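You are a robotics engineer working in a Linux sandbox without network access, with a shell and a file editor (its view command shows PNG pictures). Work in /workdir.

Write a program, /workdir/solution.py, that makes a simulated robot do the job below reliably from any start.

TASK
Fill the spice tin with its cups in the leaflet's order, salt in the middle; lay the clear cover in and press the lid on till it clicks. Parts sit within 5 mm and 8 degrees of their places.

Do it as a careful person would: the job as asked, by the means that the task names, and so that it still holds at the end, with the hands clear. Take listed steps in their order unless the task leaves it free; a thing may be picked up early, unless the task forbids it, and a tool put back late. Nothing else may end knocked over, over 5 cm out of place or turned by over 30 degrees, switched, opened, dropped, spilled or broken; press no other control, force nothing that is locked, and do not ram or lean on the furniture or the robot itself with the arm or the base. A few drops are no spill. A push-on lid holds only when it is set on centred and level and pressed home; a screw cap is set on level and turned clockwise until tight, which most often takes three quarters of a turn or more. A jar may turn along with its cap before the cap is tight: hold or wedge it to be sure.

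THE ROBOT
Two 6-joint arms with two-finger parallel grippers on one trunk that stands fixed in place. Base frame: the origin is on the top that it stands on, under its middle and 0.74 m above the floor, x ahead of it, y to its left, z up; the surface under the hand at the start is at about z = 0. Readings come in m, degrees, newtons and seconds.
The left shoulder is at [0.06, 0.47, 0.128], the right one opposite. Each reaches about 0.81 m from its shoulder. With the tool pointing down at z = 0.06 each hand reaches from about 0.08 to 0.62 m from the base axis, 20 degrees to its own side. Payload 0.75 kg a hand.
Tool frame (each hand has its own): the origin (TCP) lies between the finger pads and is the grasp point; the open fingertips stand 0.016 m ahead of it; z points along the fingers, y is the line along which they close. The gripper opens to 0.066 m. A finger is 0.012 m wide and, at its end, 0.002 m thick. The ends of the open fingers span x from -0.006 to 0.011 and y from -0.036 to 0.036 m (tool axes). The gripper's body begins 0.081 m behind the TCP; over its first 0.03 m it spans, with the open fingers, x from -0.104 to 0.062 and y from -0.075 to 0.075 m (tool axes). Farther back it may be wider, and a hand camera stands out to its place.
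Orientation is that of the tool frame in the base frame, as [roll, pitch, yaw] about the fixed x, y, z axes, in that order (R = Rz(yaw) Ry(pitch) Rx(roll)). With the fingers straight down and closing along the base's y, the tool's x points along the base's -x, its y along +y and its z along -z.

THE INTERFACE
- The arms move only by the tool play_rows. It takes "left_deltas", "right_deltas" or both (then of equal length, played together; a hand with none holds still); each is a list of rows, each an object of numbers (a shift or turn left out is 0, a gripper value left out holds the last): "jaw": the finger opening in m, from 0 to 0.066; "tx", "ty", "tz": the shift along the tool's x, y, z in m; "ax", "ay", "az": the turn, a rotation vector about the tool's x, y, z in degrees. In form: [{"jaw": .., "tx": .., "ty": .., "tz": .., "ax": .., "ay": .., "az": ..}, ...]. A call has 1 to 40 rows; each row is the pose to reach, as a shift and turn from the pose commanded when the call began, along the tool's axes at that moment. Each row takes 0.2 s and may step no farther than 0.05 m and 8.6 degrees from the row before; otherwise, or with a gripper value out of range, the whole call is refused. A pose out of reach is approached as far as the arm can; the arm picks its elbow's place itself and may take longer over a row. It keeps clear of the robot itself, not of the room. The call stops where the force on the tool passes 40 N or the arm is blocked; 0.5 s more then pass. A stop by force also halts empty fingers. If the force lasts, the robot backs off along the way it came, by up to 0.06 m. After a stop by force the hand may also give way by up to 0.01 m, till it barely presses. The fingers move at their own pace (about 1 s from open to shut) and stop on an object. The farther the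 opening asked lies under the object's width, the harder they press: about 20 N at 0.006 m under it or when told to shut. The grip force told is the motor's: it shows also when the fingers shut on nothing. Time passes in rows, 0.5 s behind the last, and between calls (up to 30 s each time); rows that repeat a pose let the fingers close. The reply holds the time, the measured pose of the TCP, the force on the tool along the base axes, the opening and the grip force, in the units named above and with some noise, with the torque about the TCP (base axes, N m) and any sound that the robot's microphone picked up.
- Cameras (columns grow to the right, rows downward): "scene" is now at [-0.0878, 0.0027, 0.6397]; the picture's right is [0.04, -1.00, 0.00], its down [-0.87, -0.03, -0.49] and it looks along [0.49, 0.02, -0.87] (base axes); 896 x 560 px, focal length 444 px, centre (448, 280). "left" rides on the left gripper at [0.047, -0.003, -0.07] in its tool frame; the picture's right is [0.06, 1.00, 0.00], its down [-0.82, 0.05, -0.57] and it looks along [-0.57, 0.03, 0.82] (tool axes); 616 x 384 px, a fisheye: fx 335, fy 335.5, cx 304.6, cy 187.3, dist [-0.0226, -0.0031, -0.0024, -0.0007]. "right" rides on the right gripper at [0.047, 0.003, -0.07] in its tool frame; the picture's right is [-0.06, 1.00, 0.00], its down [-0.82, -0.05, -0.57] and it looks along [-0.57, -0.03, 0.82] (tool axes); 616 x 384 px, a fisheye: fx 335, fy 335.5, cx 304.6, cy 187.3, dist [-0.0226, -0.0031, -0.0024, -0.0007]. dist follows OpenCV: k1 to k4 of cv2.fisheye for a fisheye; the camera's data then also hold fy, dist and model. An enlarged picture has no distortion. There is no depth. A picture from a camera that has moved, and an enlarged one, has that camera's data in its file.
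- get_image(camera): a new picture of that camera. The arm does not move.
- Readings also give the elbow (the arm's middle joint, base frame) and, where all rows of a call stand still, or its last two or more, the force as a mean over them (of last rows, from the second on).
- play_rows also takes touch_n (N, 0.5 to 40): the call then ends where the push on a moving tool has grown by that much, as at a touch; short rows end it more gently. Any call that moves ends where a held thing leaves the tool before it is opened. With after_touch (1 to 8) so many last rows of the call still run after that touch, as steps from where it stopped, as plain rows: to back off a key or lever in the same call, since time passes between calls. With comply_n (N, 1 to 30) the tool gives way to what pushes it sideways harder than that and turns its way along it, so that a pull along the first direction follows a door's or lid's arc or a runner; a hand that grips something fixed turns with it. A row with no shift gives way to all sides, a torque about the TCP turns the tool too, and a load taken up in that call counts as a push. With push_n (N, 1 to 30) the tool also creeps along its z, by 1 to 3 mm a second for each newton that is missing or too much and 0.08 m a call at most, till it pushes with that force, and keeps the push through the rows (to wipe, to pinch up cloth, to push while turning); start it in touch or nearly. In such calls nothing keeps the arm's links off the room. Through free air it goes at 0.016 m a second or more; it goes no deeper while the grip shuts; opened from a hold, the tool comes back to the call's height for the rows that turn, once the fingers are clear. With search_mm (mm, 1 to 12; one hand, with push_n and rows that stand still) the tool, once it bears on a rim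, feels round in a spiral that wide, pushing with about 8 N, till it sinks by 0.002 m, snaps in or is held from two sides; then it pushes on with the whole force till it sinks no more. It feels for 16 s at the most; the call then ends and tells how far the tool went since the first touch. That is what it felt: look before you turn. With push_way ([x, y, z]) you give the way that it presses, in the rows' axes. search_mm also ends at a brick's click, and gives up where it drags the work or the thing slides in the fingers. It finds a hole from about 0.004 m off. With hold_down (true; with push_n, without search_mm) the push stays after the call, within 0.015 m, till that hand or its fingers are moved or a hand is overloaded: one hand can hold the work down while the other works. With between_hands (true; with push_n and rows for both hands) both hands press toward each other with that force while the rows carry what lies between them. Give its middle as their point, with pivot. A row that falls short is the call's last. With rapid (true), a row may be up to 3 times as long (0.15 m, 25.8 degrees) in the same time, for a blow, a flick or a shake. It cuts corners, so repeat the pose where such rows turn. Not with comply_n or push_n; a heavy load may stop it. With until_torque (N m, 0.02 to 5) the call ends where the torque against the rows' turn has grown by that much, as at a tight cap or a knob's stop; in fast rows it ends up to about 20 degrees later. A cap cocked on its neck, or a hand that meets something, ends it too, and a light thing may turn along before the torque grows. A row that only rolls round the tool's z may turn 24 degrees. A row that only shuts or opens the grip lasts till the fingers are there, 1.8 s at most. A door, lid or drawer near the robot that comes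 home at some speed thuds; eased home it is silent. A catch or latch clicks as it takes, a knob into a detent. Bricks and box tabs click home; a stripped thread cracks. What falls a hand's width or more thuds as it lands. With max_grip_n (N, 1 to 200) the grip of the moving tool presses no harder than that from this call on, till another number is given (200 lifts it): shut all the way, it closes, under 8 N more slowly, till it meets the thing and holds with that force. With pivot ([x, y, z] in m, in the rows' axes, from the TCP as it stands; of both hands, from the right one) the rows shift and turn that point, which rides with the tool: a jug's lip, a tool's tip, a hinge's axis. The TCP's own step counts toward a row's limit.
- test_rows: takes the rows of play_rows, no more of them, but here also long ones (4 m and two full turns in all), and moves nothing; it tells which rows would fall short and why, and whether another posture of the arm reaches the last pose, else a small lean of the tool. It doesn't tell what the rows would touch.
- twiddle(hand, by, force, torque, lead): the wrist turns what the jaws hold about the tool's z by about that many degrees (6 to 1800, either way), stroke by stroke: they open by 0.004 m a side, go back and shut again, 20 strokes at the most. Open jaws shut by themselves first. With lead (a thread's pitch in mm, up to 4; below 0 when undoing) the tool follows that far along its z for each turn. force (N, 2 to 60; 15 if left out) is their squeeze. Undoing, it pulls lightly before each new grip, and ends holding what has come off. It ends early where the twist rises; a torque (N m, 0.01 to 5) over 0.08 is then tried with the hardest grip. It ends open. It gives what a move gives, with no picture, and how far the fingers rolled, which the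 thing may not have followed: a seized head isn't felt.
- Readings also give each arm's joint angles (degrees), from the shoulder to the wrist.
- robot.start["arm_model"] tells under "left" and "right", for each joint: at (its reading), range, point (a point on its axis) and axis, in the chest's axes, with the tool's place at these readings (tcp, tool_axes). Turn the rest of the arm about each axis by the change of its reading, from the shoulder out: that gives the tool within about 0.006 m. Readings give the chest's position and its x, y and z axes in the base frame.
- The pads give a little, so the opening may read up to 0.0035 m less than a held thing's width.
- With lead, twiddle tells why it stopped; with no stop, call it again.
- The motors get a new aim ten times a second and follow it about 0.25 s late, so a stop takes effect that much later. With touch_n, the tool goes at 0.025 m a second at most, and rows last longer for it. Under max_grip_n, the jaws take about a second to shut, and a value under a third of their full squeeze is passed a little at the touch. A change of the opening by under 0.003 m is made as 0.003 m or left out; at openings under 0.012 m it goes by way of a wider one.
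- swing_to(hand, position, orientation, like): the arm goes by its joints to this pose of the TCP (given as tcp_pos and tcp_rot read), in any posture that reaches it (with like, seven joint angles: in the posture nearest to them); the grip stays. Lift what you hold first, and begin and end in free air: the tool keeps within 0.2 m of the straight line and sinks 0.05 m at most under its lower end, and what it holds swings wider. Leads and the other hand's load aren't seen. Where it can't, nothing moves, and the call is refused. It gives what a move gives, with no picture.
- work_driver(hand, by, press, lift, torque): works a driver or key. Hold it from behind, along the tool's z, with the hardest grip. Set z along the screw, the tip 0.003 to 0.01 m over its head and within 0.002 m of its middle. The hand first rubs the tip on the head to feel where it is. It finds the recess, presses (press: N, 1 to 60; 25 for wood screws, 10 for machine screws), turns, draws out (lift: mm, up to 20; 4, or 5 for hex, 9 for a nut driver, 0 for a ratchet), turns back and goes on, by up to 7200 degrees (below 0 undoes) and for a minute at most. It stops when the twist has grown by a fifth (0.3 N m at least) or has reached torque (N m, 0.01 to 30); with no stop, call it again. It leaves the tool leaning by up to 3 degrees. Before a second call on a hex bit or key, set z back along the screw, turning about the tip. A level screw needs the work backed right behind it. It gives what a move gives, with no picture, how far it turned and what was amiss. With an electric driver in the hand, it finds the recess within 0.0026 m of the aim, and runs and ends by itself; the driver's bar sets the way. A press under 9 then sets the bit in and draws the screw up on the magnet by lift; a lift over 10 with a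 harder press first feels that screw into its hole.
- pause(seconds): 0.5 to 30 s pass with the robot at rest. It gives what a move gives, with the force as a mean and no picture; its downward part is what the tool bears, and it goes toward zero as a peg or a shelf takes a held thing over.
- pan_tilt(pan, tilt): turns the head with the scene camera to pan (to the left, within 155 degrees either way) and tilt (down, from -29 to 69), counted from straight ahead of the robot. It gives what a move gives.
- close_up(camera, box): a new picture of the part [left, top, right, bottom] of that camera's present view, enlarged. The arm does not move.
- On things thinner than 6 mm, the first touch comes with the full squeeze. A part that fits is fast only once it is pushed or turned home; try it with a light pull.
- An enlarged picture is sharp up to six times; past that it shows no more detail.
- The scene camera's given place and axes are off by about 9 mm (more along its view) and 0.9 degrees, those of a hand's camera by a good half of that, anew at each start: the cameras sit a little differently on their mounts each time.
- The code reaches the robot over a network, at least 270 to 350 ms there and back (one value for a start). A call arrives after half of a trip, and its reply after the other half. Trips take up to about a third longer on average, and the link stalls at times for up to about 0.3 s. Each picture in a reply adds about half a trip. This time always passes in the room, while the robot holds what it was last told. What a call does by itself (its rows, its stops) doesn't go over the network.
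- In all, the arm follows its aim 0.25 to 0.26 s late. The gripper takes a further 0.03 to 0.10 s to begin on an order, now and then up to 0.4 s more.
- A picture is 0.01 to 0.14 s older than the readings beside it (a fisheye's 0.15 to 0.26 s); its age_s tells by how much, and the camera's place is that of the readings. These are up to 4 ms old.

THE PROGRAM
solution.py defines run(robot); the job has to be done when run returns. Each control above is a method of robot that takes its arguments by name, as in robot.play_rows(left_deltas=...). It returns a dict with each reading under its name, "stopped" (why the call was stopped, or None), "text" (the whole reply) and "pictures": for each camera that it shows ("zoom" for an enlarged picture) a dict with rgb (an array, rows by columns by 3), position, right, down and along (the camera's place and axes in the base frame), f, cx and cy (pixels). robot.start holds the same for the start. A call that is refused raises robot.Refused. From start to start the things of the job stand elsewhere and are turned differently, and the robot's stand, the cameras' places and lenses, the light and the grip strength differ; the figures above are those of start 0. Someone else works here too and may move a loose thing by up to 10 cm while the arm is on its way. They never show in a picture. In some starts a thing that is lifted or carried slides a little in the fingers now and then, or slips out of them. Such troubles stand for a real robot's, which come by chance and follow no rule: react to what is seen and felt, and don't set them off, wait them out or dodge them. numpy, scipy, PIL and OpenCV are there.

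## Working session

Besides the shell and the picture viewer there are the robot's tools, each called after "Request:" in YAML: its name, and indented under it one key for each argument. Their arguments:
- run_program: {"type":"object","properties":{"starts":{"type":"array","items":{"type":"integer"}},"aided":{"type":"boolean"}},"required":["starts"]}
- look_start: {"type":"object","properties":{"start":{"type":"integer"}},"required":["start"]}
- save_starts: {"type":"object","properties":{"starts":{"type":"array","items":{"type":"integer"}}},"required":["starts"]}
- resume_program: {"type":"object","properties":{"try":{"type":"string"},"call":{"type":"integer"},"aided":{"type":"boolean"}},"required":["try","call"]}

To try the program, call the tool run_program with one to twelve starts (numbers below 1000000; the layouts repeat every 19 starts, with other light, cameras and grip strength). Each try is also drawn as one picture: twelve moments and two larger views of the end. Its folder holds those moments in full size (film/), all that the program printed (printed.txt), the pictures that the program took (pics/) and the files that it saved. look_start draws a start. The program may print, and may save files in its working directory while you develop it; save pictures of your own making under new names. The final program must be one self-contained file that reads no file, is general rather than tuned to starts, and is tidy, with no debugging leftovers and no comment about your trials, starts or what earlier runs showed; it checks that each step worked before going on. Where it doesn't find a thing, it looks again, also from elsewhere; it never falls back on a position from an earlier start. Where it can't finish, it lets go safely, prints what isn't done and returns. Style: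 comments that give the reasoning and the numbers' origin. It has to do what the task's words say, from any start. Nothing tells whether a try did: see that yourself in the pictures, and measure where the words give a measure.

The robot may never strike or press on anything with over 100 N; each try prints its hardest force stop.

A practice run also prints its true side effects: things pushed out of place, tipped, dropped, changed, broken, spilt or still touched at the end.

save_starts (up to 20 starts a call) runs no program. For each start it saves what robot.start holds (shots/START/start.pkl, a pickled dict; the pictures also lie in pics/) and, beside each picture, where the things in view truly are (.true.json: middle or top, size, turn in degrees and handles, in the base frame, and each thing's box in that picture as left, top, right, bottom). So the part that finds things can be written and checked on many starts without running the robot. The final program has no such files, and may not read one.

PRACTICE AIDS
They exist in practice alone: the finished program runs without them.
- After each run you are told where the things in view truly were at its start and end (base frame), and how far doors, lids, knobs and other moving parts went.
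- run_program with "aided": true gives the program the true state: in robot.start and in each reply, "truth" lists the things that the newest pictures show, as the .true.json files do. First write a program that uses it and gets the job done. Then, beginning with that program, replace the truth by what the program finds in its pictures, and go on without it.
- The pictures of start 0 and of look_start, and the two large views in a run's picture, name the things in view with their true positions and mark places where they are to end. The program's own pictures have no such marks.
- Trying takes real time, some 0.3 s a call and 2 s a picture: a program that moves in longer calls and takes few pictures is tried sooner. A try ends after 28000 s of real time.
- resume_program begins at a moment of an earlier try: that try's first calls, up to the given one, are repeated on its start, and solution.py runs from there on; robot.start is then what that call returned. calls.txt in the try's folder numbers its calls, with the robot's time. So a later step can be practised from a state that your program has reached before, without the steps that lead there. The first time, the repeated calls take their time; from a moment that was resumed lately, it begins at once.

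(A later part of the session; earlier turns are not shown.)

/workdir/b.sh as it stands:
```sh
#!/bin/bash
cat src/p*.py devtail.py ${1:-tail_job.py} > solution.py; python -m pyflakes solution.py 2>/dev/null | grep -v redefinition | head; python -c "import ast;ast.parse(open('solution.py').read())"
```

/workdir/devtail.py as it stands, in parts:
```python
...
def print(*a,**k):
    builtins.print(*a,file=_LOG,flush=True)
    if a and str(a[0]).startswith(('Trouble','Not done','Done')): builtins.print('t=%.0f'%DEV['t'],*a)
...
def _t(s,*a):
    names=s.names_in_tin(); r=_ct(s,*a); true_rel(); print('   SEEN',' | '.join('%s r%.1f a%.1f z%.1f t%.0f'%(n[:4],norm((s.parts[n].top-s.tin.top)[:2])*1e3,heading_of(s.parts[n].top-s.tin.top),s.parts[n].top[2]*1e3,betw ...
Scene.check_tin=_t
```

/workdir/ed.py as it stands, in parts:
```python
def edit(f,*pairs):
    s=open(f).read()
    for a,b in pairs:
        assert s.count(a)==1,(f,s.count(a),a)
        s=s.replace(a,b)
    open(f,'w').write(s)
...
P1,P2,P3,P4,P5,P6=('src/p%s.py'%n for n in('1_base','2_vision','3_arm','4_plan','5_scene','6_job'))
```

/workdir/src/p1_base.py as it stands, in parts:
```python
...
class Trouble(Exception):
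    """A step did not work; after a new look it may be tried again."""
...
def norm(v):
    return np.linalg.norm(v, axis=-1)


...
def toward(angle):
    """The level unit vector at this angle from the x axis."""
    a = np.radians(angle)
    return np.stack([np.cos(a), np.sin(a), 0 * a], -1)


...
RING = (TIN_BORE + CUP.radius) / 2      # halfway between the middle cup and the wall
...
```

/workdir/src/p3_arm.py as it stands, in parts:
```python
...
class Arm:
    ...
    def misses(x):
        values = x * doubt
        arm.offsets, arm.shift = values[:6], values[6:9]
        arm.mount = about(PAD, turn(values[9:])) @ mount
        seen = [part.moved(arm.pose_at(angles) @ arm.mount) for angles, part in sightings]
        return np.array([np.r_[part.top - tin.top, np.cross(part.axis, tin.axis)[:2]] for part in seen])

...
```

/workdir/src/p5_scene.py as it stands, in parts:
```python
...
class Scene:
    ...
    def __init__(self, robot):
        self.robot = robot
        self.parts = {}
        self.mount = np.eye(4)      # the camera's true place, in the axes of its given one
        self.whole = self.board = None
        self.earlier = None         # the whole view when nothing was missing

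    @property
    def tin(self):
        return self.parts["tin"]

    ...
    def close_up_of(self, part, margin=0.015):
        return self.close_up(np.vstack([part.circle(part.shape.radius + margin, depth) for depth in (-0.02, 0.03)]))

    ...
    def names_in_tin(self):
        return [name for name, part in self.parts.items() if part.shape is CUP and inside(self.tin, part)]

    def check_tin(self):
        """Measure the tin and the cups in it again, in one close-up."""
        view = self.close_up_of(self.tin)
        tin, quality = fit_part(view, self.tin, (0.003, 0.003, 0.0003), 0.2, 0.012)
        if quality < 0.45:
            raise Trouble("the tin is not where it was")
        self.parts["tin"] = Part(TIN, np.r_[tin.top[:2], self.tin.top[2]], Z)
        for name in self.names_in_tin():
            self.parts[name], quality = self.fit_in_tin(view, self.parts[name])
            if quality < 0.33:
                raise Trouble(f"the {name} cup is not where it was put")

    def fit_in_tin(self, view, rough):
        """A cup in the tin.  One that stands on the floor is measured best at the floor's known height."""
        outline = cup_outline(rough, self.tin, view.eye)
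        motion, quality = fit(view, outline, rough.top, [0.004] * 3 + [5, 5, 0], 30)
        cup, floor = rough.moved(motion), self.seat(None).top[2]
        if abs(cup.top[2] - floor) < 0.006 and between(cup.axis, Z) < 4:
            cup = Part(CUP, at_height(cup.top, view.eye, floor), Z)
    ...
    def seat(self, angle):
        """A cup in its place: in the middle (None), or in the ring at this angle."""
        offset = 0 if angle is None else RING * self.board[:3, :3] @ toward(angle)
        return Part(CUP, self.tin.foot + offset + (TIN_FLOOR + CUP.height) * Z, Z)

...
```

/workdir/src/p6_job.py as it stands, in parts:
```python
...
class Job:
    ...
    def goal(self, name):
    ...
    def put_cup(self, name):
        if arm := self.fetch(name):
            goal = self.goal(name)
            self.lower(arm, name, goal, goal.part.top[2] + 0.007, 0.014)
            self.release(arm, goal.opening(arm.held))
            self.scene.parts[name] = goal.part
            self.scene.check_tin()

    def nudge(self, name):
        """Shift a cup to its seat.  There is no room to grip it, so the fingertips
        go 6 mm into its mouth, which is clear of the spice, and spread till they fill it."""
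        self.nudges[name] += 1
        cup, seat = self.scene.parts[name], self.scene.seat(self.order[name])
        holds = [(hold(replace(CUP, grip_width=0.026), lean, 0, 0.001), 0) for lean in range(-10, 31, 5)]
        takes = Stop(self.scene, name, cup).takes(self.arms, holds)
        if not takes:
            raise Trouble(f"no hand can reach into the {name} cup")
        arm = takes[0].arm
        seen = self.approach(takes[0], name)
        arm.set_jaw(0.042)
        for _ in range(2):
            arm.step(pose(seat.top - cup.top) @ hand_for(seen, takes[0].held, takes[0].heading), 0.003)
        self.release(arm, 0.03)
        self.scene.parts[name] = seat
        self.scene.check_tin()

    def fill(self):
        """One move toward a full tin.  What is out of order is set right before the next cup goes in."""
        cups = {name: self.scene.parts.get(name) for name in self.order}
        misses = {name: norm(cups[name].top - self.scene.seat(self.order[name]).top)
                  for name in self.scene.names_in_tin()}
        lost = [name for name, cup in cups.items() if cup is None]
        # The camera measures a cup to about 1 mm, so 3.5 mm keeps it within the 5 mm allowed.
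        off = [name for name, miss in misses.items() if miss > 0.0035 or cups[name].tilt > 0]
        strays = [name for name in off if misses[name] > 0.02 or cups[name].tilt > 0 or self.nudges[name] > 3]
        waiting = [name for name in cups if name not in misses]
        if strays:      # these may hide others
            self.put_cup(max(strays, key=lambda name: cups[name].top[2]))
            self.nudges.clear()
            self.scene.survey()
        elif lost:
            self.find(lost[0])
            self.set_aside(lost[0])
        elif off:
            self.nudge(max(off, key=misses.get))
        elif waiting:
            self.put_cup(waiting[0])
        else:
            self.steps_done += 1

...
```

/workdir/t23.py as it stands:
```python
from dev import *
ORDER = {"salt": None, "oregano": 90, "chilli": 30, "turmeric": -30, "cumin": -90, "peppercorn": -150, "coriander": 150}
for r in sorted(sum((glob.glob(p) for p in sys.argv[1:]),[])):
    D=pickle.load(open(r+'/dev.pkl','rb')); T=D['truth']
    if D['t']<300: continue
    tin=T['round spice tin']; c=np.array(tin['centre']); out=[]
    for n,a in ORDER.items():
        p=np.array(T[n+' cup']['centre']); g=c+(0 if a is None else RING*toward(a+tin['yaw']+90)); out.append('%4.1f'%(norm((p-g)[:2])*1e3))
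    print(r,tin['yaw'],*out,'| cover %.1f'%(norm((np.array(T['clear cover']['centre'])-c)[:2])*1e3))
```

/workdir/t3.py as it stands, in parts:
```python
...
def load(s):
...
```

```bash
cd /workdir && cat > t47.py <<'E'
import glob,re,sys,pickle,numpy as np
ORDER = {"oreg": 90, "chil": 30, "turm": -30, "cumi": -90, "pepp": -150, "cori": 150}
for r in sorted(sum((glob.glob(p) for p in sys.argv[1:]),[])):
    try: D=pickle.load(open(r+'/dev.pkl','rb'))
    except FileNotFoundError: continue
    if D['t']<300: continue
    Y=[t['yaw'] for c in D['calls'] for t in c[3].get('truth') or [] if t['name']=='round spice tin']
    if not Y: continue
    prev={}; tot=[]; 
    for l in open(r+'/log.txt'):
        if 'SEEN' not in l: continue
        cur={m[0]:(float(m[1]),float(m[2])) for m in re.findall(r'(\w+) r([\d.]+) a(-?[\d.]+)',l) if m[0]!='salt'}
        d=[cur[k][1]-prev[k][1] for k in cur if k in prev]
        if len(d)>1: tot.append(np.clip(0,min(d),max(d)))
        prev=cur
    print(r[5:],'true %+d'%(Y[-1]-Y[0]),'tracked %.1f'%sum(tot),np.round(tot,1))
E
python t47.py 'runs/037*' 'runs/032*' 'runs/031*' 'runs/030*' 'runs/029*'; grep -E 'SEEN|TRUE' runs/037_start98/log.txt; python t23.py 'runs/037*'
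```

```text
029_start66 true +0 tracked 1.0 [1. 0. 0. 0. 0. 0.]
029_start67 true +0 tracked 0.1 [0.1 0.  0.  0.  0. ]
029_start68 true +0 tracked 0.1 [0.1 0.  0.  0.  0. ]
029_start69 true -1 tracked 0.0 [0. 0. 0. 0.]
029_start70 true -2 tracked 0.0 []
029_start71 true +1 tracked 0.0 [0. 0. 0. 0.]
031_start72 true +0 tracked 0.0 [0. 0. 0. 0. 0.]
031_start73 true -1 tracked -0.4 [ 0.   0.   0.   0.   0.   0.   0.   0.   0.   0.   0.   0.   0.   0.
  0.   0.   0.   0.   0.   0.   0.   0.   0.   0.   0.   0.   0.   0.
  0.   0.   0.   0.   0.   0.   0.   0.   0.   0.   0.   0.   0.   0.
  0.   0.   0.   0.   0.   0.   0.   0.  -0.4]
031_start74 true +0 tracked 0.0 [0. 0. 0. 0. 0.]
031_start75 true +0 tracked 0.0 [0. 0.]
031_start76 true +0 tracked 0.3 [0.  0.  0.3 0. ]
031_start77 true +2 tracked 2.2 [0.  1.6 0.6 0.  0. ]
032_start72 true -1 tracked -0.6 [ 0.   0.   0.  -0.6  0.   0. ]
032_start73 true +0 tracked 0.0 [0. 0. 0. 0.]
032_start74 true +0 tracked 0.4 [0.  0.  0.4 0. ]
032_start75 true -1 tracked -0.1 [-0.1  0.   0.   0. ]
032_start76 true +0 tracked 0.3 [0.2 0.  0.1 0. ]
032_start77 true +3 tracked 1.9 [0.  1.1 0.  0.8 0. ]
037_start100 true +0 tracked 0.0 [0. 0. 0. 0.]
037_start101 true +0 tracked 0.0 [0. 0. 0. 0.]
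037_start102 true +0 tracked 0.3 [0.  0.  0.3 0. ]
037_start103 true +0 tracked 0.0 [0. 0. 0. 0.]
037_start104 true +0 tracked 0.2 [0.  0.  0.2 0. ]
037_start92 true -1 tracked 0.1 [0.1 0.  0.  0. ]
037_start95 true +0 tracked 0.0 [0. 0. 0. 0.]
037_start97 true +1 tracked 1.0 [0. 1. 0. 0. 0.]
037_start98 true +2 tracked 1.5 [0.  1.4 0.1 0.  0. ]
037_start99 true +0 tracked -0.2 [-0.2  0.   0.   0. ]
   TRUE tin [ 0.32  -0.055  0.043] | salt r1 a0.0 z35 t0
   SEEN salt r0.7 a-32.5 z54.0 t0
   TRUE tin [ 0.32  -0.055  0.043] | salt r1 a0.0 z35 t0 | oreg r58 a90.0 z35 t0
   SEEN salt r0.7 a-31.8 z54.0 t0 | oreg r58.8 a89.2 z54.0 t0
   TRUE tin [ 0.32  -0.055  0.043] | salt r1 a0.0 z35 t0 | chil r59 a28.3 z35 t0 | oreg r58 a90.0 z35 t0
   SEEN salt r0.7 a-28.9 z54.0 t0 | oreg r58.6 a89.5 z54.0 t0 | chil r59.7 a27.0 z54.0 t0
   TRUE tin [ 0.32  -0.055  0.043] | salt r1 a0.0 z35 t0 | turm r60 a-32.1 z35 t0 | chil r60 a29.1 z35 t0 | oreg r58 a90.0 z35 t0
   SEEN salt r0.7 a-31.5 z54.0 t0 | oreg r58.6 a89.5 z54.0 t0 | chil r59.5 a28.1 z54.0 t0 | turm r60.2 a-33.2 z54.0 t0
   TRUE tin [ 0.322 -0.058  0.043] | salt r1 a0.0 z35 t0 | turm r59 a-30.5 z35 t0 | chil r59 a30.5 z35 t0 | oreg r58 a92.0 z35 t0 | cumi r58 a-93.0 z35 t0
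   SEEN salt r0.7 a-31.4 z54.0 t0 | oreg r58.6 a91.0 z54.0 t0 | chil r59.4 a29.6 z54.0 t0 | turm r60.1 a-31.8 z54.0 t0 | cumi r59.3 a-94.4 z54.0 t0
   TRUE tin [ 0.322 -0.058  0.043] | salt r1 a-90.0 z35 t0 | turm r59 a-30.5 z35 t0 | chil r58 a31.0 z35 t0 | oreg r58 a92.0 z35 t0 | pepp r60 a-150.0 z35 t0 | cumi r59 a-92.9 z35 t0
   SEEN salt r0.7 a-32.5 z54.0 t0 | oreg r58.6 a91.1 z54.0 t0 | chil r59.4 a29.7 z54.0 t0 | turm r60.1 a-31.7 z54.0 t0 | cumi r59.4 a-94.1 z54.0 t0 | pepp r60.6 a-151.0 z54.0 t0
   TRUE tin [ 0.322 -0.058  0.043] | salt r1 a-90.0 z35 t0 | turm r59 a-30.5 z35 t0 | chil r58 a31.0 z35 t0 | oreg r58 a92.0 z35 t0 | cori r60 a153.4 z35 t0 | pepp r60 a-150.0 z35 t0 | cumi r59 a-92.9 z35 t0
   SEEN salt r0.7 a-33.7 z54.0 t0 | oreg r58.6 a91.1 z54.0 t0 | chil r59.4 a29.7 z54.0 t0 | turm r60.1 a-31.7 z54.0 t0 | cumi r59.6 a-94.0 z54.0 t0 | pepp r60.6 a-150.7 z54.0 t0 | cori r60.9 a151.7 z54.0 t0
   TRUE tin [ 0.322 -0.058  0.043] | salt r0 a0.0 z35 t0 | turm r59 a-30.5 z35 t0 | chil r58 a31.0 z35 t0 | oreg r58 a92.0 z35 t0 | cori r58 a149.9 z35 t0 | pepp r60 a-150.0 z35 t0 | cumi r59 a-92.9 z35 t0
   SEEN salt r0.6 a-33.3 z54.0 t0 | oreg r58.6 a91.1 z54.0 t0 | chil r59.4 a29.7 z54.0 t0 | turm r60.1 a-31.7 z54.0 t0 | cumi r59.6 a-94.0 z54.0 t0 | pepp r60.6 a-150.7 z54.0 t0 | cori r58.3 a148.6 z54.0 t0
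runs/037_start100 -90.0  0.0  1.3  1.4  2.5  2.4  2.2  0.7 | cover 1.0
runs/037_start101 -90.0  0.0  2.0  0.9  1.8  2.4  2.3  2.2 | cover 1.0
runs/037_start102 -90.0  1.0  2.4  0.4  0.4  1.6  2.2  0.4 | cover 1.0
runs/037_start103 -90.0  1.0  1.6  0.7  2.5  2.0  1.3  1.3 | cover 1.0
runs/037_start104 -90.0  2.0  1.0  1.2  1.7  2.4  1.2  2.3 | cover 1.4
runs/037_start92 -91.0  1.4  2.9  2.0  1.8  1.0  0.6  1.7 | cover 1.0
runs/037_start95 -90.0  1.4  1.2  0.7  1.8  1.6  2.6  1.3 | cover 2.0
runs/037_start97 -89.0  0.0  1.3  2.1  1.5  2.1  3.6  2.6 | cover 0.0
runs/037_start98 -88.0  1.0  0.7  1.6  2.6  5.1  2.5  2.3 | cover 0.0
runs/037_start99 -90.0  1.0  1.6  0.7  0.7  1.6  1.2  2.0 | cover 1.0
```

```bash
cd /workdir && cp -r src old/src_037 && cat ed.py && python - <<'E'
from ed import *
edit(P5,
('''        self.earlier = None         # the whole view when nothing was missing
''','''        self.earlier = None         # the whole view when nothing was missing
        self.turned = 0             # how far the tin has been turned on the board
'''),
('''    def check_tin(self):
        """Measure the tin and the cups in it again, in one close-up."""
        view = self.close_up_of(self.tin)
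''','''    def check_tin(self, moved, place):
        """Measure the tin and the cups in it again, now that one of them has been moved to a place."""
        spokes = {name: self.parts[name].top - self.tin.top for name in self.names_in_tin() if name != moved}
        self.parts[moved] = place
        view = self.close_up_of(self.tin)
'''),
('''                raise Trouble(f"the {name} cup is not where it was put")
''','''                raise Trouble(f"the {name} cup is not where it was put")
        # A cup that rubs on the wall may turn the tin.  The tin is plain, so its
        # turn is taken to be the part of their turn that the other cups all share.
        turns = [np.degrees(np.cross(spoke, self.parts[name].top - self.tin.top)[2] / RING ** 2)
                 for name, spoke in spokes.items() if norm(spoke[:2]) > RING / 2]
        if len(turns) > 1:
            self.turned += np.clip(0, min(turns), max(turns))
'''),
('''RING * self.board[:3, :3] @ toward(angle)''','''RING * self.board[:3, :3] @ toward(angle + self.turned)'''))
edit(P6,
('''            self.scene.parts[name] = goal.part
            self.scene.check_tin()
''','''            self.scene.check_tin(name, goal.part)
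'''),
('''        self.scene.parts[name] = seat
        self.scene.check_tin()
''','''        self.scene.check_tin(name, seat)
'''),
('''        # The camera measures a cup to about 1 mm, so 3.5 mm keeps it within the 5 mm allowed.
        off = [name for name, miss in misses.items() if miss > 0.0035 or cups[name].tilt > 0]
''','''        # A cup and its seat are each known to about 1 mm, so 3 mm keeps it within the 5 mm allowed.
        off = [name for name, miss in misses.items() if miss > 0.003 or cups[name].tilt > 0]
'''))
E
sed -i "s/    names=s.names_in_tin(); r=_ct(s,\*a); true_rel(); print('   SEEN',/    r=_ct(s,*a); names=s.names_in_tin(); true_rel(); print('   TURNED',s.turned); print('   SEEN',/" devtail.py; grep -n "_ct(s" devtail.py; grep -n "check_tin" src/*.py tail_*.py; ./b.sh; awk 'length>120' src/*.py
```

```text
def edit(f,*pairs):
    s=open(f).read()
    for a,b in pairs:
        assert s.count(a)==1,(f,s.count(a),a)
        s=s.replace(a,b)
    open(f,'w').write(s)
def cut(f,a,b,new):
    s=open(f).read(); i=s.index(a); j=s.index(b,i) if b else len(s)
    open(f,'w').write(s[:i]+new+s[j:])
P1,P2,P3,P4,P5,P6=('src/p%s.py'%n for n in('1_base','2_vision','3_arm','4_plan','5_scene','6_job'))
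65:    r=_ct(s,*a); names=s.names_in_tin(); true_rel(); print('   TURNED',s.turned); print('   SEEN',' | '.join('%s r%.1f a%.1f z%.1f t%.0f'%(n[:4],norm((s.parts[n].top-s.tin.top)[:2])*1e3,heading_of(s.parts[n].top-s.tin.top),s.parts[n].top[2]*1e3,between(s.parts[n].axis,Z)) for n in names)); return r
src/p5_scene.py:276:    def check_tin(self, moved, place):
src/p6_job.py:292:            self.scene.check_tin(name, goal.part)
src/p6_job.py:309:        self.scene.check_tin(name, seat)
```

```bash
cd /workdir && python - <<'E'
import json,glob
for k in range(19):
    f=glob.glob(f'shots/{k}/pics/*scene*.true.json')[0]
    T=json.load(open(f))
    T=T if isinstance(T,list) else T.get('things',T)
    print(k,[(t['name'][:14],t.get('yaw'),t.get('centre')) for t in T if any(w in t['name'] for w in ('round spice','board','leaflet'))])
E
```

```text
0 [('round spice ti', -90.0, [0.32, -0.005, 0.043]), ('dark wooden bo', -90.0, [0.365, -0.005, 0.006]), ('spice tin leaf', -90.0, [0.625, -0.005, 0.133])]
1 [('round spice ti', -90.0, [0.22, -0.005, 0.043]), ('dark wooden bo', -90.0, [0.265, -0.005, 0.006]), ('spice tin leaf', -90.0, [0.525, -0.005, 0.133])]
2 [('round spice ti', -90.0, [0.32, 0.045, 0.043]), ('dark wooden bo', -90.0, [0.365, 0.045, 0.006])]
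3 [('round spice ti', -90.0, [0.32, -0.055, 0.043]), ('dark wooden bo', -90.0, [0.365, -0.055, 0.006]), ('spice tin leaf', -90.0, [0.629, -0.069, 0.133])]
4 [('round spice ti', -90.0, [0.27, -0.005, 0.043]), ('dark wooden bo', -90.0, [0.315, -0.005, 0.006]), ('spice tin leaf', -90.0, [0.575, -0.005, 0.133])]
5 [('round spice ti', -90.0, [0.32, -0.055, 0.043]), ('dark wooden bo', -90.0, [0.365, -0.055, 0.006]), ('spice tin leaf', -90.0, [0.625, -0.055, 0.133])]
6 [('round spice ti', -90.0, [0.32, -0.005, 0.043]), ('dark wooden bo', -90.0, [0.365, -0.005, 0.006]), ('spice tin leaf', -90.0, [0.63, 0.01, 0.133])]
7 [('round spice ti', -90.0, [0.32, -0.055, 0.043]), ('dark wooden bo', -90.0, [0.365, -0.055, 0.006]), ('spice tin leaf', -90.0, [0.625, -0.055, 0.133])]
8 [('round spice ti', -90.0, [0.316, -0.058, 0.043]), ('dark wooden bo', -90.0, [0.361, -0.059, 0.006]), ('spice tin leaf', -90.0, [0.625, -0.055, 0.133])]
9 [('round spice ti', -90.0, [0.32, -0.055, 0.043]), ('dark wooden bo', -90.0, [0.365, -0.055, 0.006]), ('spice tin leaf', -90.0, [0.625, -0.055, 0.133])]
10 [('round spice ti', 81.0, [0.315, -0.027, 0.043]), ('dark wooden bo', -90.0, [0.365, -0.055, 0.006]), ('spice tin leaf', -90.0, [0.625, -0.055, 0.133])]
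11 [('round spice ti', -90.0, [0.267, 0.043, 0.043])]
12 [('round spice ti', -90.0, [0.32, -0.055, 0.043]), ('dark wooden bo', -90.0, [0.365, -0.055, 0.006]), ('spice tin leaf', -90.0, [0.625, -0.055, 0.133])]
13 [('round spice ti', -90.0, [0.27, -0.005, 0.043]), ('dark wooden bo', -90.0, [0.315, -0.005, 0.006]), ('spice tin leaf', -90.0, [0.575, -0.005, 0.133])]
14 [('round spice ti', -90.0, [0.32, -0.055, 0.043]), ('dark wooden bo', -90.0, [0.365, -0.055, 0.006]), ('spice tin leaf', -90.0, [0.629, -0.083, 0.133])]
15 [('round spice ti', -91.0, [0.315, -0.06, 0.043]), ('dark wooden bo', -91.0, [0.36, -0.06, 0.006]), ('spice tin leaf', -91.0, [0.631, -0.068, 0.133])]
16 [('round spice ti', -90.0, [0.27, -0.005, 0.043]), ('dark wooden bo', -90.0, [0.315, -0.005, 0.006])]
17 [('round spice ti', -90.0, [0.32, -0.055, 0.043]), ('dark wooden bo', -90.0, [0.365, -0.055, 0.006]), ('spice tin leaf', -90.0, [0.632, -0.022, 0.133])]
18 [('round spice ti', -90.0, [0.32, -0.055, 0.043]), ('dark wooden bo', -90.0, [0.365, -0.055, 0.006]), ('spice tin leaf', -90.0, [0.628, -0.072, 0.133])]
```

Request:
look_start:
  start: 10

```text
t: 0.0
left_tcp_pos: [0.3087, 0.1704, 0.2351]
left_tcp_rot: [179.3, -0.6, 179.7]
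left_ft_force: [-0.3, 0.0, 0.8]
left_moment: [-0.02, -0.01, -0.04]
left_opening: 0.0661
left_gripper_force: 0.1
left_joint angles: [50.3, 6.5, 0.0, 80.6, 0.0, 93.9, 50.0]
left_elbow: [0.12, 0.3979, 0.4192]
right_tcp_pos: [0.3512, -0.0375, 0.2293]
right_tcp_rot: [-178.9, -0.7, -179.8]
right_ft_force: [-0.6, -0.6, -0.5]
right_moment: [-0.06, 0.04, 0.0]
right_opening: 0.0661
right_gripper_force: 0.1
right_joint angles: [56.1, 49.4, 0.0, 10.3, 0.0, 121.5, 55.8]
right_elbow: [0.2089, -0.2489, 0.278]
chest position: [0.0002, 0.0001, 0.1279]
chest axes: [[1.0, 0.0, 0.0], [0.0, 1.0, 0.0], [0.0, 0.0, 1.0]]
head pan, tilt: [-19.2, 63.5]
pictures: runs/038_start10/pics/000_scene.png, runs/038_start10/pics/000_right.png, runs/038_start10/pics/000_left.png
```

View /workdir/runs/038_start10/pics/000_scene.png

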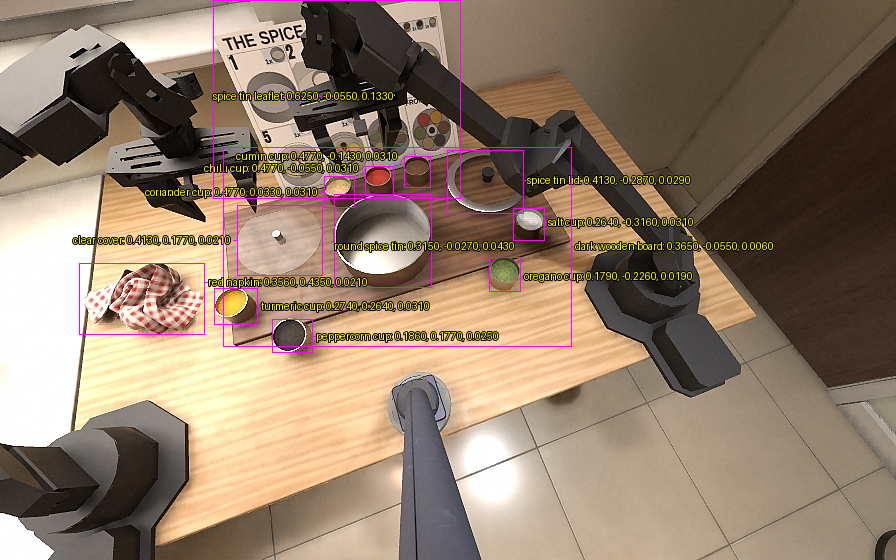

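Request:
run_program:
  starts: [98,77,97,66,48,72]
  aided: true

```text
start 98: the program ran to its end; ended at 590 s after 347 calls; force stops 0; side effects: none; picture: runs/039_start98/film.png
truly, at the start (base frame, m): round spice tin middle [0.32, -0.055, 0.043], turned -90.0 degrees; salt cup middle [0.172, -0.336, 0.019], turned 89.0 degrees; turmeric cup middle [0.163, 0.196, 0.019], turned 29.0 degrees; chilli cup middle [0.477, -0.055, 0.031], turned -90.0 degrees; oregano cup middle [0.22, -0.212, 0.031], turned 123.0 degrees; coriander cup middle [0.477, 0.033, 0.031], turned -90.0 degrees; peppercorn cup middle [0.163, 0.084, 0.019], turned 121.0 degrees; cumin cup middle [0.477, -0.143, 0.031], turned -90.0 degrees; clear cover middle [0.374, 0.21, 0.021], turned -171.0 degrees; spice tin lid middle [0.413, -0.287, 0.029], turned -90.0 degrees; dark wooden board middle [0.365, -0.055, 0.006], turned -90.0 degrees; spice tin leaflet middle [0.629, -0.069, 0.133], turned -90.0 degrees; red napkin middle [0.356, 0.435, 0.021], its own corners [[0.315, 0.456, 0.001], [0.341, 0.335, 0.003], [0.331, 0.495, 0.03], [0.366, 0.523, 0.001]], 20% lying open
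truly, at the end (base frame, m): round spice tin middle [0.319, -0.056, 0.043], turned -90.0 degrees; salt cup middle [0.32, -0.056, 0.035], turned 35.0 degrees; turmeric cup middle [0.371, -0.087, 0.035], turned 74.0 degrees; chilli cup middle [0.371, -0.029, 0.035], turned -155.0 degrees; oregano cup middle [0.319, 0.003, 0.035], turned -163.0 degrees; coriander cup middle [0.268, -0.027, 0.035], turned -11.0 degrees; peppercorn cup middle [0.268, -0.086, 0.035], turned 171.0 degrees; cumin cup middle [0.321, -0.113, 0.035], turned -148.0 degrees; clear cover middle [0.32, -0.057, 0.063], turned -162.0 degrees; spice tin lid middle [0.319, -0.056, 0.084], turned -55.0 degrees; red napkin middle [0.356, 0.435, 0.021], its own corners [[0.315, 0.456, 0.001], [0.341, 0.335, 0.003], [0.331, 0.495, 0.03], [0.366, 0.523, 0.001]], 20% lying open; red tape gun middle [0.159, 0.716, 0.029], turned 10.0 degrees
t=589 Done: the cups, the cover and the lid are in their places.

start 77: the program ran to its end; ended at 673 s after 381 calls; force stops 0; side effects: none; picture: runs/039_start77/film.png
truly, at the start (base frame, m): round spice tin middle [0.22, -0.005, 0.043], turned -90.0 degrees; salt cup middle [0.061, -0.161, 0.019], turned 135.0 degrees; turmeric cup middle [0.135, 0.282, 0.031], turned 87.0 degrees; chilli cup middle [0.377, -0.005, 0.031], turned -90.0 degrees; oregano cup middle [0.095, -0.303, 0.027], turned -176.0 degrees; coriander cup middle [0.377, 0.083, 0.031], turned -90.0 degrees; peppercorn cup middle [0.064, 0.153, 0.019], turned 12.0 degrees; cumin cup middle [0.377, -0.093, 0.031], turned -90.0 degrees; clear cover middle [0.313, 0.227, 0.021], turned -90.0 degrees; spice tin lid middle [0.277, -0.298, 0.029], turned -92.0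 degrees; dark wooden board middle [0.265, -0.005, 0.006], turned -90.0 degrees; spice tin leaflet middle [0.525, -0.005, 0.133], turned -90.0 degrees; red napkin middle [0.256, 0.485, 0.021], its own corners [[0.215, 0.505, 0.001], [0.241, 0.385, 0.003], [0.231, 0.545, 0.03], [0.266, 0.573, 0.001]], 20% lying open
truly, at the end (base frame, m): round spice tin middle [0.22, -0.004, 0.043], turned -90.0 degrees; salt cup middle [0.218, -0.004, 0.035], turned 75.0 degrees; turmeric cup middle [0.271, -0.032, 0.035], turned 157.0 degrees; chilli cup middle [0.269, 0.028, 0.035], turned -19.0 degrees; oregano cup middle [0.219, 0.052, 0.035], turned 69.0 degrees; coriander cup middle [0.166, 0.023, 0.035], turned 65.0 degrees; peppercorn cup middle [0.169, -0.035, 0.035], turned 0.0 degrees; cumin cup middle [0.222, -0.064, 0.035], turned -129.0 degrees; clear cover middle [0.219, -0.004, 0.063], turned 0.0 degrees; spice tin lid middle [0.22, -0.004, 0.084], turned 43.0 degrees; red napkin middle [0.256, 0.485, 0.021], its own corners [[0.215, 0.505, 0.001], [0.241, 0.385, 0.003], [0.231, 0.545, 0.03], [0.266, 0.573, 0.001]], 20% lying open; red tape gun middle [0.059, 0.766, 0.029], turned 10.0 degrees
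t=314 Trouble: the turmeric is not where it was
t=672 Done: the cups, the cover and the lid are in their places.

start 97: the program ran to its end; ended at 599 s after 340 calls; force stops 0; side effects: none; picture: runs/039_start97/film.png
truly, at the start (base frame, m): round spice tin middle [0.32, 0.045, 0.043], turned -90.0 degrees; salt cup middle [0.171, -0.2, 0.019], turned 16.0 degrees; turmeric cup middle [0.192, 0.328, 0.026], turned 36.0 degrees; chilli cup middle [0.474, 0.032, 0.031], turned 85.0 degrees; oregano cup middle [0.216, -0.112, 0.031], turned 53.0 degrees; coriander cup middle [0.477, 0.133, 0.031], turned -90.0 degrees; peppercorn cup middle [0.233, 0.22, 0.031], turned -14.0 degrees; cumin cup middle [0.477, -0.043, 0.031], turned -90.0 degrees; clear cover middle [0.413, 0.277, 0.021], turned -90.0 degrees; spice tin lid middle [0.413, -0.187, 0.029], turned -90.0 degrees; red napkin middle [0.356, 0.535, 0.021], its own corners [[0.315, 0.555, 0.001], [0.341, 0.435, 0.003], [0.331, 0.595, 0.03], [0.366, 0.623, 0.001]], 20% lying open
truly, at the end (base frame, m): round spice tin middle [0.32, 0.046, 0.043], turned -90.0 degrees; salt cup middle [0.318, 0.046, 0.035], turned -44.0 degrees; turmeric cup middle [0.37, 0.015, 0.035], turned 159.0 degrees; chilli cup middle [0.371, 0.076, 0.035], turned 149.0 degrees; oregano cup middle [0.319, 0.106, 0.035], turned 47.0 degrees; coriander cup middle [0.269, 0.077, 0.035], turned 18.0 degrees; peppercorn cup middle [0.268, 0.017, 0.035], turned -89.0 degrees; cumin cup middle [0.318, -0.012, 0.035], turned -130.0 degrees; clear cover middle [0.32, 0.047, 0.063], turned -100.0 degrees; spice tin lid middle [0.32, 0.046, 0.084], turned -30.0 degrees; red napkin middle [0.356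, 0.535, 0.021], its own corners [[0.315, 0.555, 0.001], [0.341, 0.435, 0.003], [0.331, 0.595, 0.03], [0.366, 0.623, 0.001]], 20% lying open; red tape gun middle [0.159, 0.816, 0.029], turned 10.0 degrees
t=198 Trouble: the chilli is not where it was
t=598 Done: the cups, the cover and the lid are in their places.

start 66: the program ran to its end; ended at 590 s after 351 calls; force stops 0; side effects: none; picture: runs/039_start66/film.png
truly, at the start (base frame, m): round spice tin middle [0.32, -0.055, 0.043], turned -90.0 degrees; salt cup middle [0.213, -0.355, 0.031], turned -86.0 degrees; turmeric cup middle [0.237, 0.246, 0.031], turned 12.0 degrees; chilli cup middle [0.477, -0.055, 0.031], turned -90.0 degrees; oregano cup middle [0.161, -0.137, 0.019], turned 90.0 degrees; coriander cup middle [0.477, 0.033, 0.031], turned -90.0 degrees; peppercorn cup middle [0.161, 0.094, 0.019], turned 178.0 degrees; cumin cup middle [0.477, -0.143, 0.031], turned -90.0 degrees; clear cover middle [0.413, 0.177, 0.021], turned -90.0 degrees; spice tin lid middle [0.413, -0.287, 0.029], turned -90.0 degrees; dark wooden board middle [0.365, -0.055, 0.006], turned -90.0 degrees; spice tin leaflet middle [0.625, -0.055, 0.133], turned -90.0 degrees; red napkin middle [0.356, 0.435, 0.021], its own corners [[0.315, 0.455, 0.001], [0.341, 0.335, 0.003], [0.331, 0.495, 0.03], [0.366, 0.523, 0.001]], 20% lying open
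truly, at the end (base frame, m): round spice tin middle [0.319, -0.056, 0.043], turned -90.0 degrees; salt cup middle [0.319, -0.056, 0.035], turned -111.0 degrees; turmeric cup middle [0.371, -0.087, 0.035], turned 43.0 degrees; chilli cup middle [0.37, -0.028, 0.035], turned -155.0 degrees; oregano cup middle [0.321, 0.004, 0.035], turned 44.0 degrees; coriander cup middle [0.267, -0.026, 0.035], turned -16.0 degrees; peppercorn cup middle [0.267, -0.085, 0.035], turned -127.0 degrees; cumin cup middle [0.318, -0.115, 0.035], turned -134.0 degrees; clear cover middle [0.319, -0.056, 0.063], turned -67.0 degrees; spice tin lid middle [0.319, -0.056, 0.084], turned -55.0 degrees; red napkin middle [0.356, 0.435, 0.021], its own corners [[0.315, 0.455, 0.001], [0.341, 0.335, 0.003], [0.331, 0.495, 0.03], [0.366, 0.523, 0.001]], 20% lying open; red tape gun middle [0.159, 0.716, 0.029], turned 10.0 degrees
t=308 Trouble: the right arm was stopped in row 5 (right hand): the held thing left the tool; the commanded pose is now the measured one
t=589 Done: the cups, the cover and the lid are in their places.

start 48: the program ran to its end; ended at 705 s after 398 calls; force stops 0; side effects: none; picture: runs/039_start48/film.png
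truly, at the start (base frame, m): round spice tin middle [0.315, -0.027, 0.043], turned 81.0 degrees; salt cup middle [0.264, -0.316, 0.031], turned -102.0 degrees; turmeric cup middle [0.274, 0.264, 0.031], turned -17.0 degrees; chilli cup middle [0.477, -0.055, 0.031], turned -90.0 degrees; oregano cup middle [0.179, -0.226, 0.019], turned 129.0 degrees; coriander cup middle [0.477, 0.033, 0.031], turned -90.0 degrees; peppercorn cup middle [0.186, 0.177, 0.025], turned 94.0 degrees; cumin cup middle [0.477, -0.143, 0.031], turned -90.0 degrees; clear cover middle [0.413, 0.177, 0.021], turned -90.0 degrees; spice tin lid middle [0.413, -0.287, 0.029], turned -90.0 degrees; dark wooden board middle [0.365, -0.055, 0.006], turned -90.0 degrees; red napkin middle [0.356, 0.435, 0.021], its own corners [[0.315, 0.455, 0.001], [0.341, 0.335, 0.003], [0.331, 0.495, 0.03], [0.366, 0.523, 0.001]], 20% lying open; spice tin leaflet middle [0.625, -0.055, 0.133], turned -90.0 degrees
truly, at the end (base frame, m): round spice tin middle [0.316, -0.026, 0.043], turned 81.0 degrees; salt cup middle [0.316, -0.027, 0.035], turned 39.0 degrees; turmeric cup middle [0.367, -0.057, 0.035], turned 3.0 degrees; chilli cup middle [0.367, 0.003, 0.035], turned -129.0 degrees; oregano cup middle [0.317, 0.032, 0.035], turned -171.0 degrees; coriander cup middle [0.266, 0.005, 0.035], turned 105.0 degrees; peppercorn cup middle [0.265, -0.055, 0.035], turned 79.0 degrees; cumin cup middle [0.318, -0.084, 0.035], turned -141.0 degrees; clear cover middle [0.315, -0.026, 0.063], turned 15.0 degrees; spice tin lid middle [0.316, -0.026, 0.084], turned 51.0 degrees; red napkin middle [0.356, 0.435, 0.021], its own corners [[0.315, 0.455, 0.001], [0.341, 0.335, 0.003], [0.331, 0.495, 0.03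], [0.366, 0.523, 0.001]], 20% lying open; red tape gun middle [0.159, 0.716, 0.029], turned 10.0 degrees
t=616 Trouble: the lid did not click
t=704 Done: the cups, the cover and the lid are in their places.

start 72: the program ran to its end; ended at 572 s after 344 calls; force stops 0; side effects: none; picture: runs/039_start72/film.png
truly, at the start (base frame, m): round spice tin middle [0.315, -0.06, 0.043], turned -91.0 degrees; salt cup middle [0.21, -0.385, 0.031], turned -7.0 degrees; turmeric cup middle [0.193, 0.265, 0.027], turned -90.0 degrees; chilli cup middle [0.472, -0.061, 0.031], turned -91.0 degrees; oregano cup middle [0.245, -0.215, 0.031], turned -145.0 degrees; coriander cup middle [0.462, 0.025, 0.031], turned 171.0 degrees; peppercorn cup middle [0.228, 0.111, 0.031], turned 24.0 degrees; cumin cup middle [0.472, -0.149, 0.031], turned -91.0 degrees; clear cover middle [0.411, 0.171, 0.021], turned -91.0 degrees; spice tin lid middle [0.406, -0.293, 0.029], turned -91.0 degrees; dark wooden board middle [0.36, -0.06, 0.006], turned -91.0 degrees; red napkin middle [0.356, 0.435, 0.021], its own corners [[0.315, 0.455, 0.001], [0.341, 0.335, 0.003], [0.331, 0.495, 0.03], [0.366, 0.523, 0.001]], 20% lying open; spice tin leaflet middle [0.631, -0.068, 0.133], turned -91.0 degrees
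truly, at the end (base frame, m): round spice tin middle [0.315, -0.061, 0.043], turned -90.0 degrees; salt cup middle [0.314, -0.06, 0.035], turned 84.0 degrees; turmeric cup middle [0.365, -0.091, 0.035], turned 15.0 degrees; chilli cup middle [0.365, -0.03, 0.035], turned -155.0 degrees; oregano cup middle [0.315, -0.001, 0.035], turned -70.0 degrees; coriander cup middle [0.263, -0.032, 0.035], turned -113.0 degrees; peppercorn cup middle [0.263, -0.09, 0.035], turned 99.0 degrees; cumin cup middle [0.316, -0.117, 0.035], turned -151.0 degrees; clear cover middle [0.315, -0.061, 0.063], turned -68.0 degrees; spice tin lid middle [0.315, -0.061, 0.084], turned -56.0 degrees; red napkin middle [0.356, 0.435, 0.021], its own corners [[0.315, 0.455, 0.001], [0.341, 0.335, 0.003], [0.331, 0.495, 0.03], [0.366, 0.523, 0.001]], 20% lying open; red tape gun middle [0.159, 0.716, 0.029], turned 10.0 degrees
t=571 Done: the cups, the cover and the lid are in their places.
```

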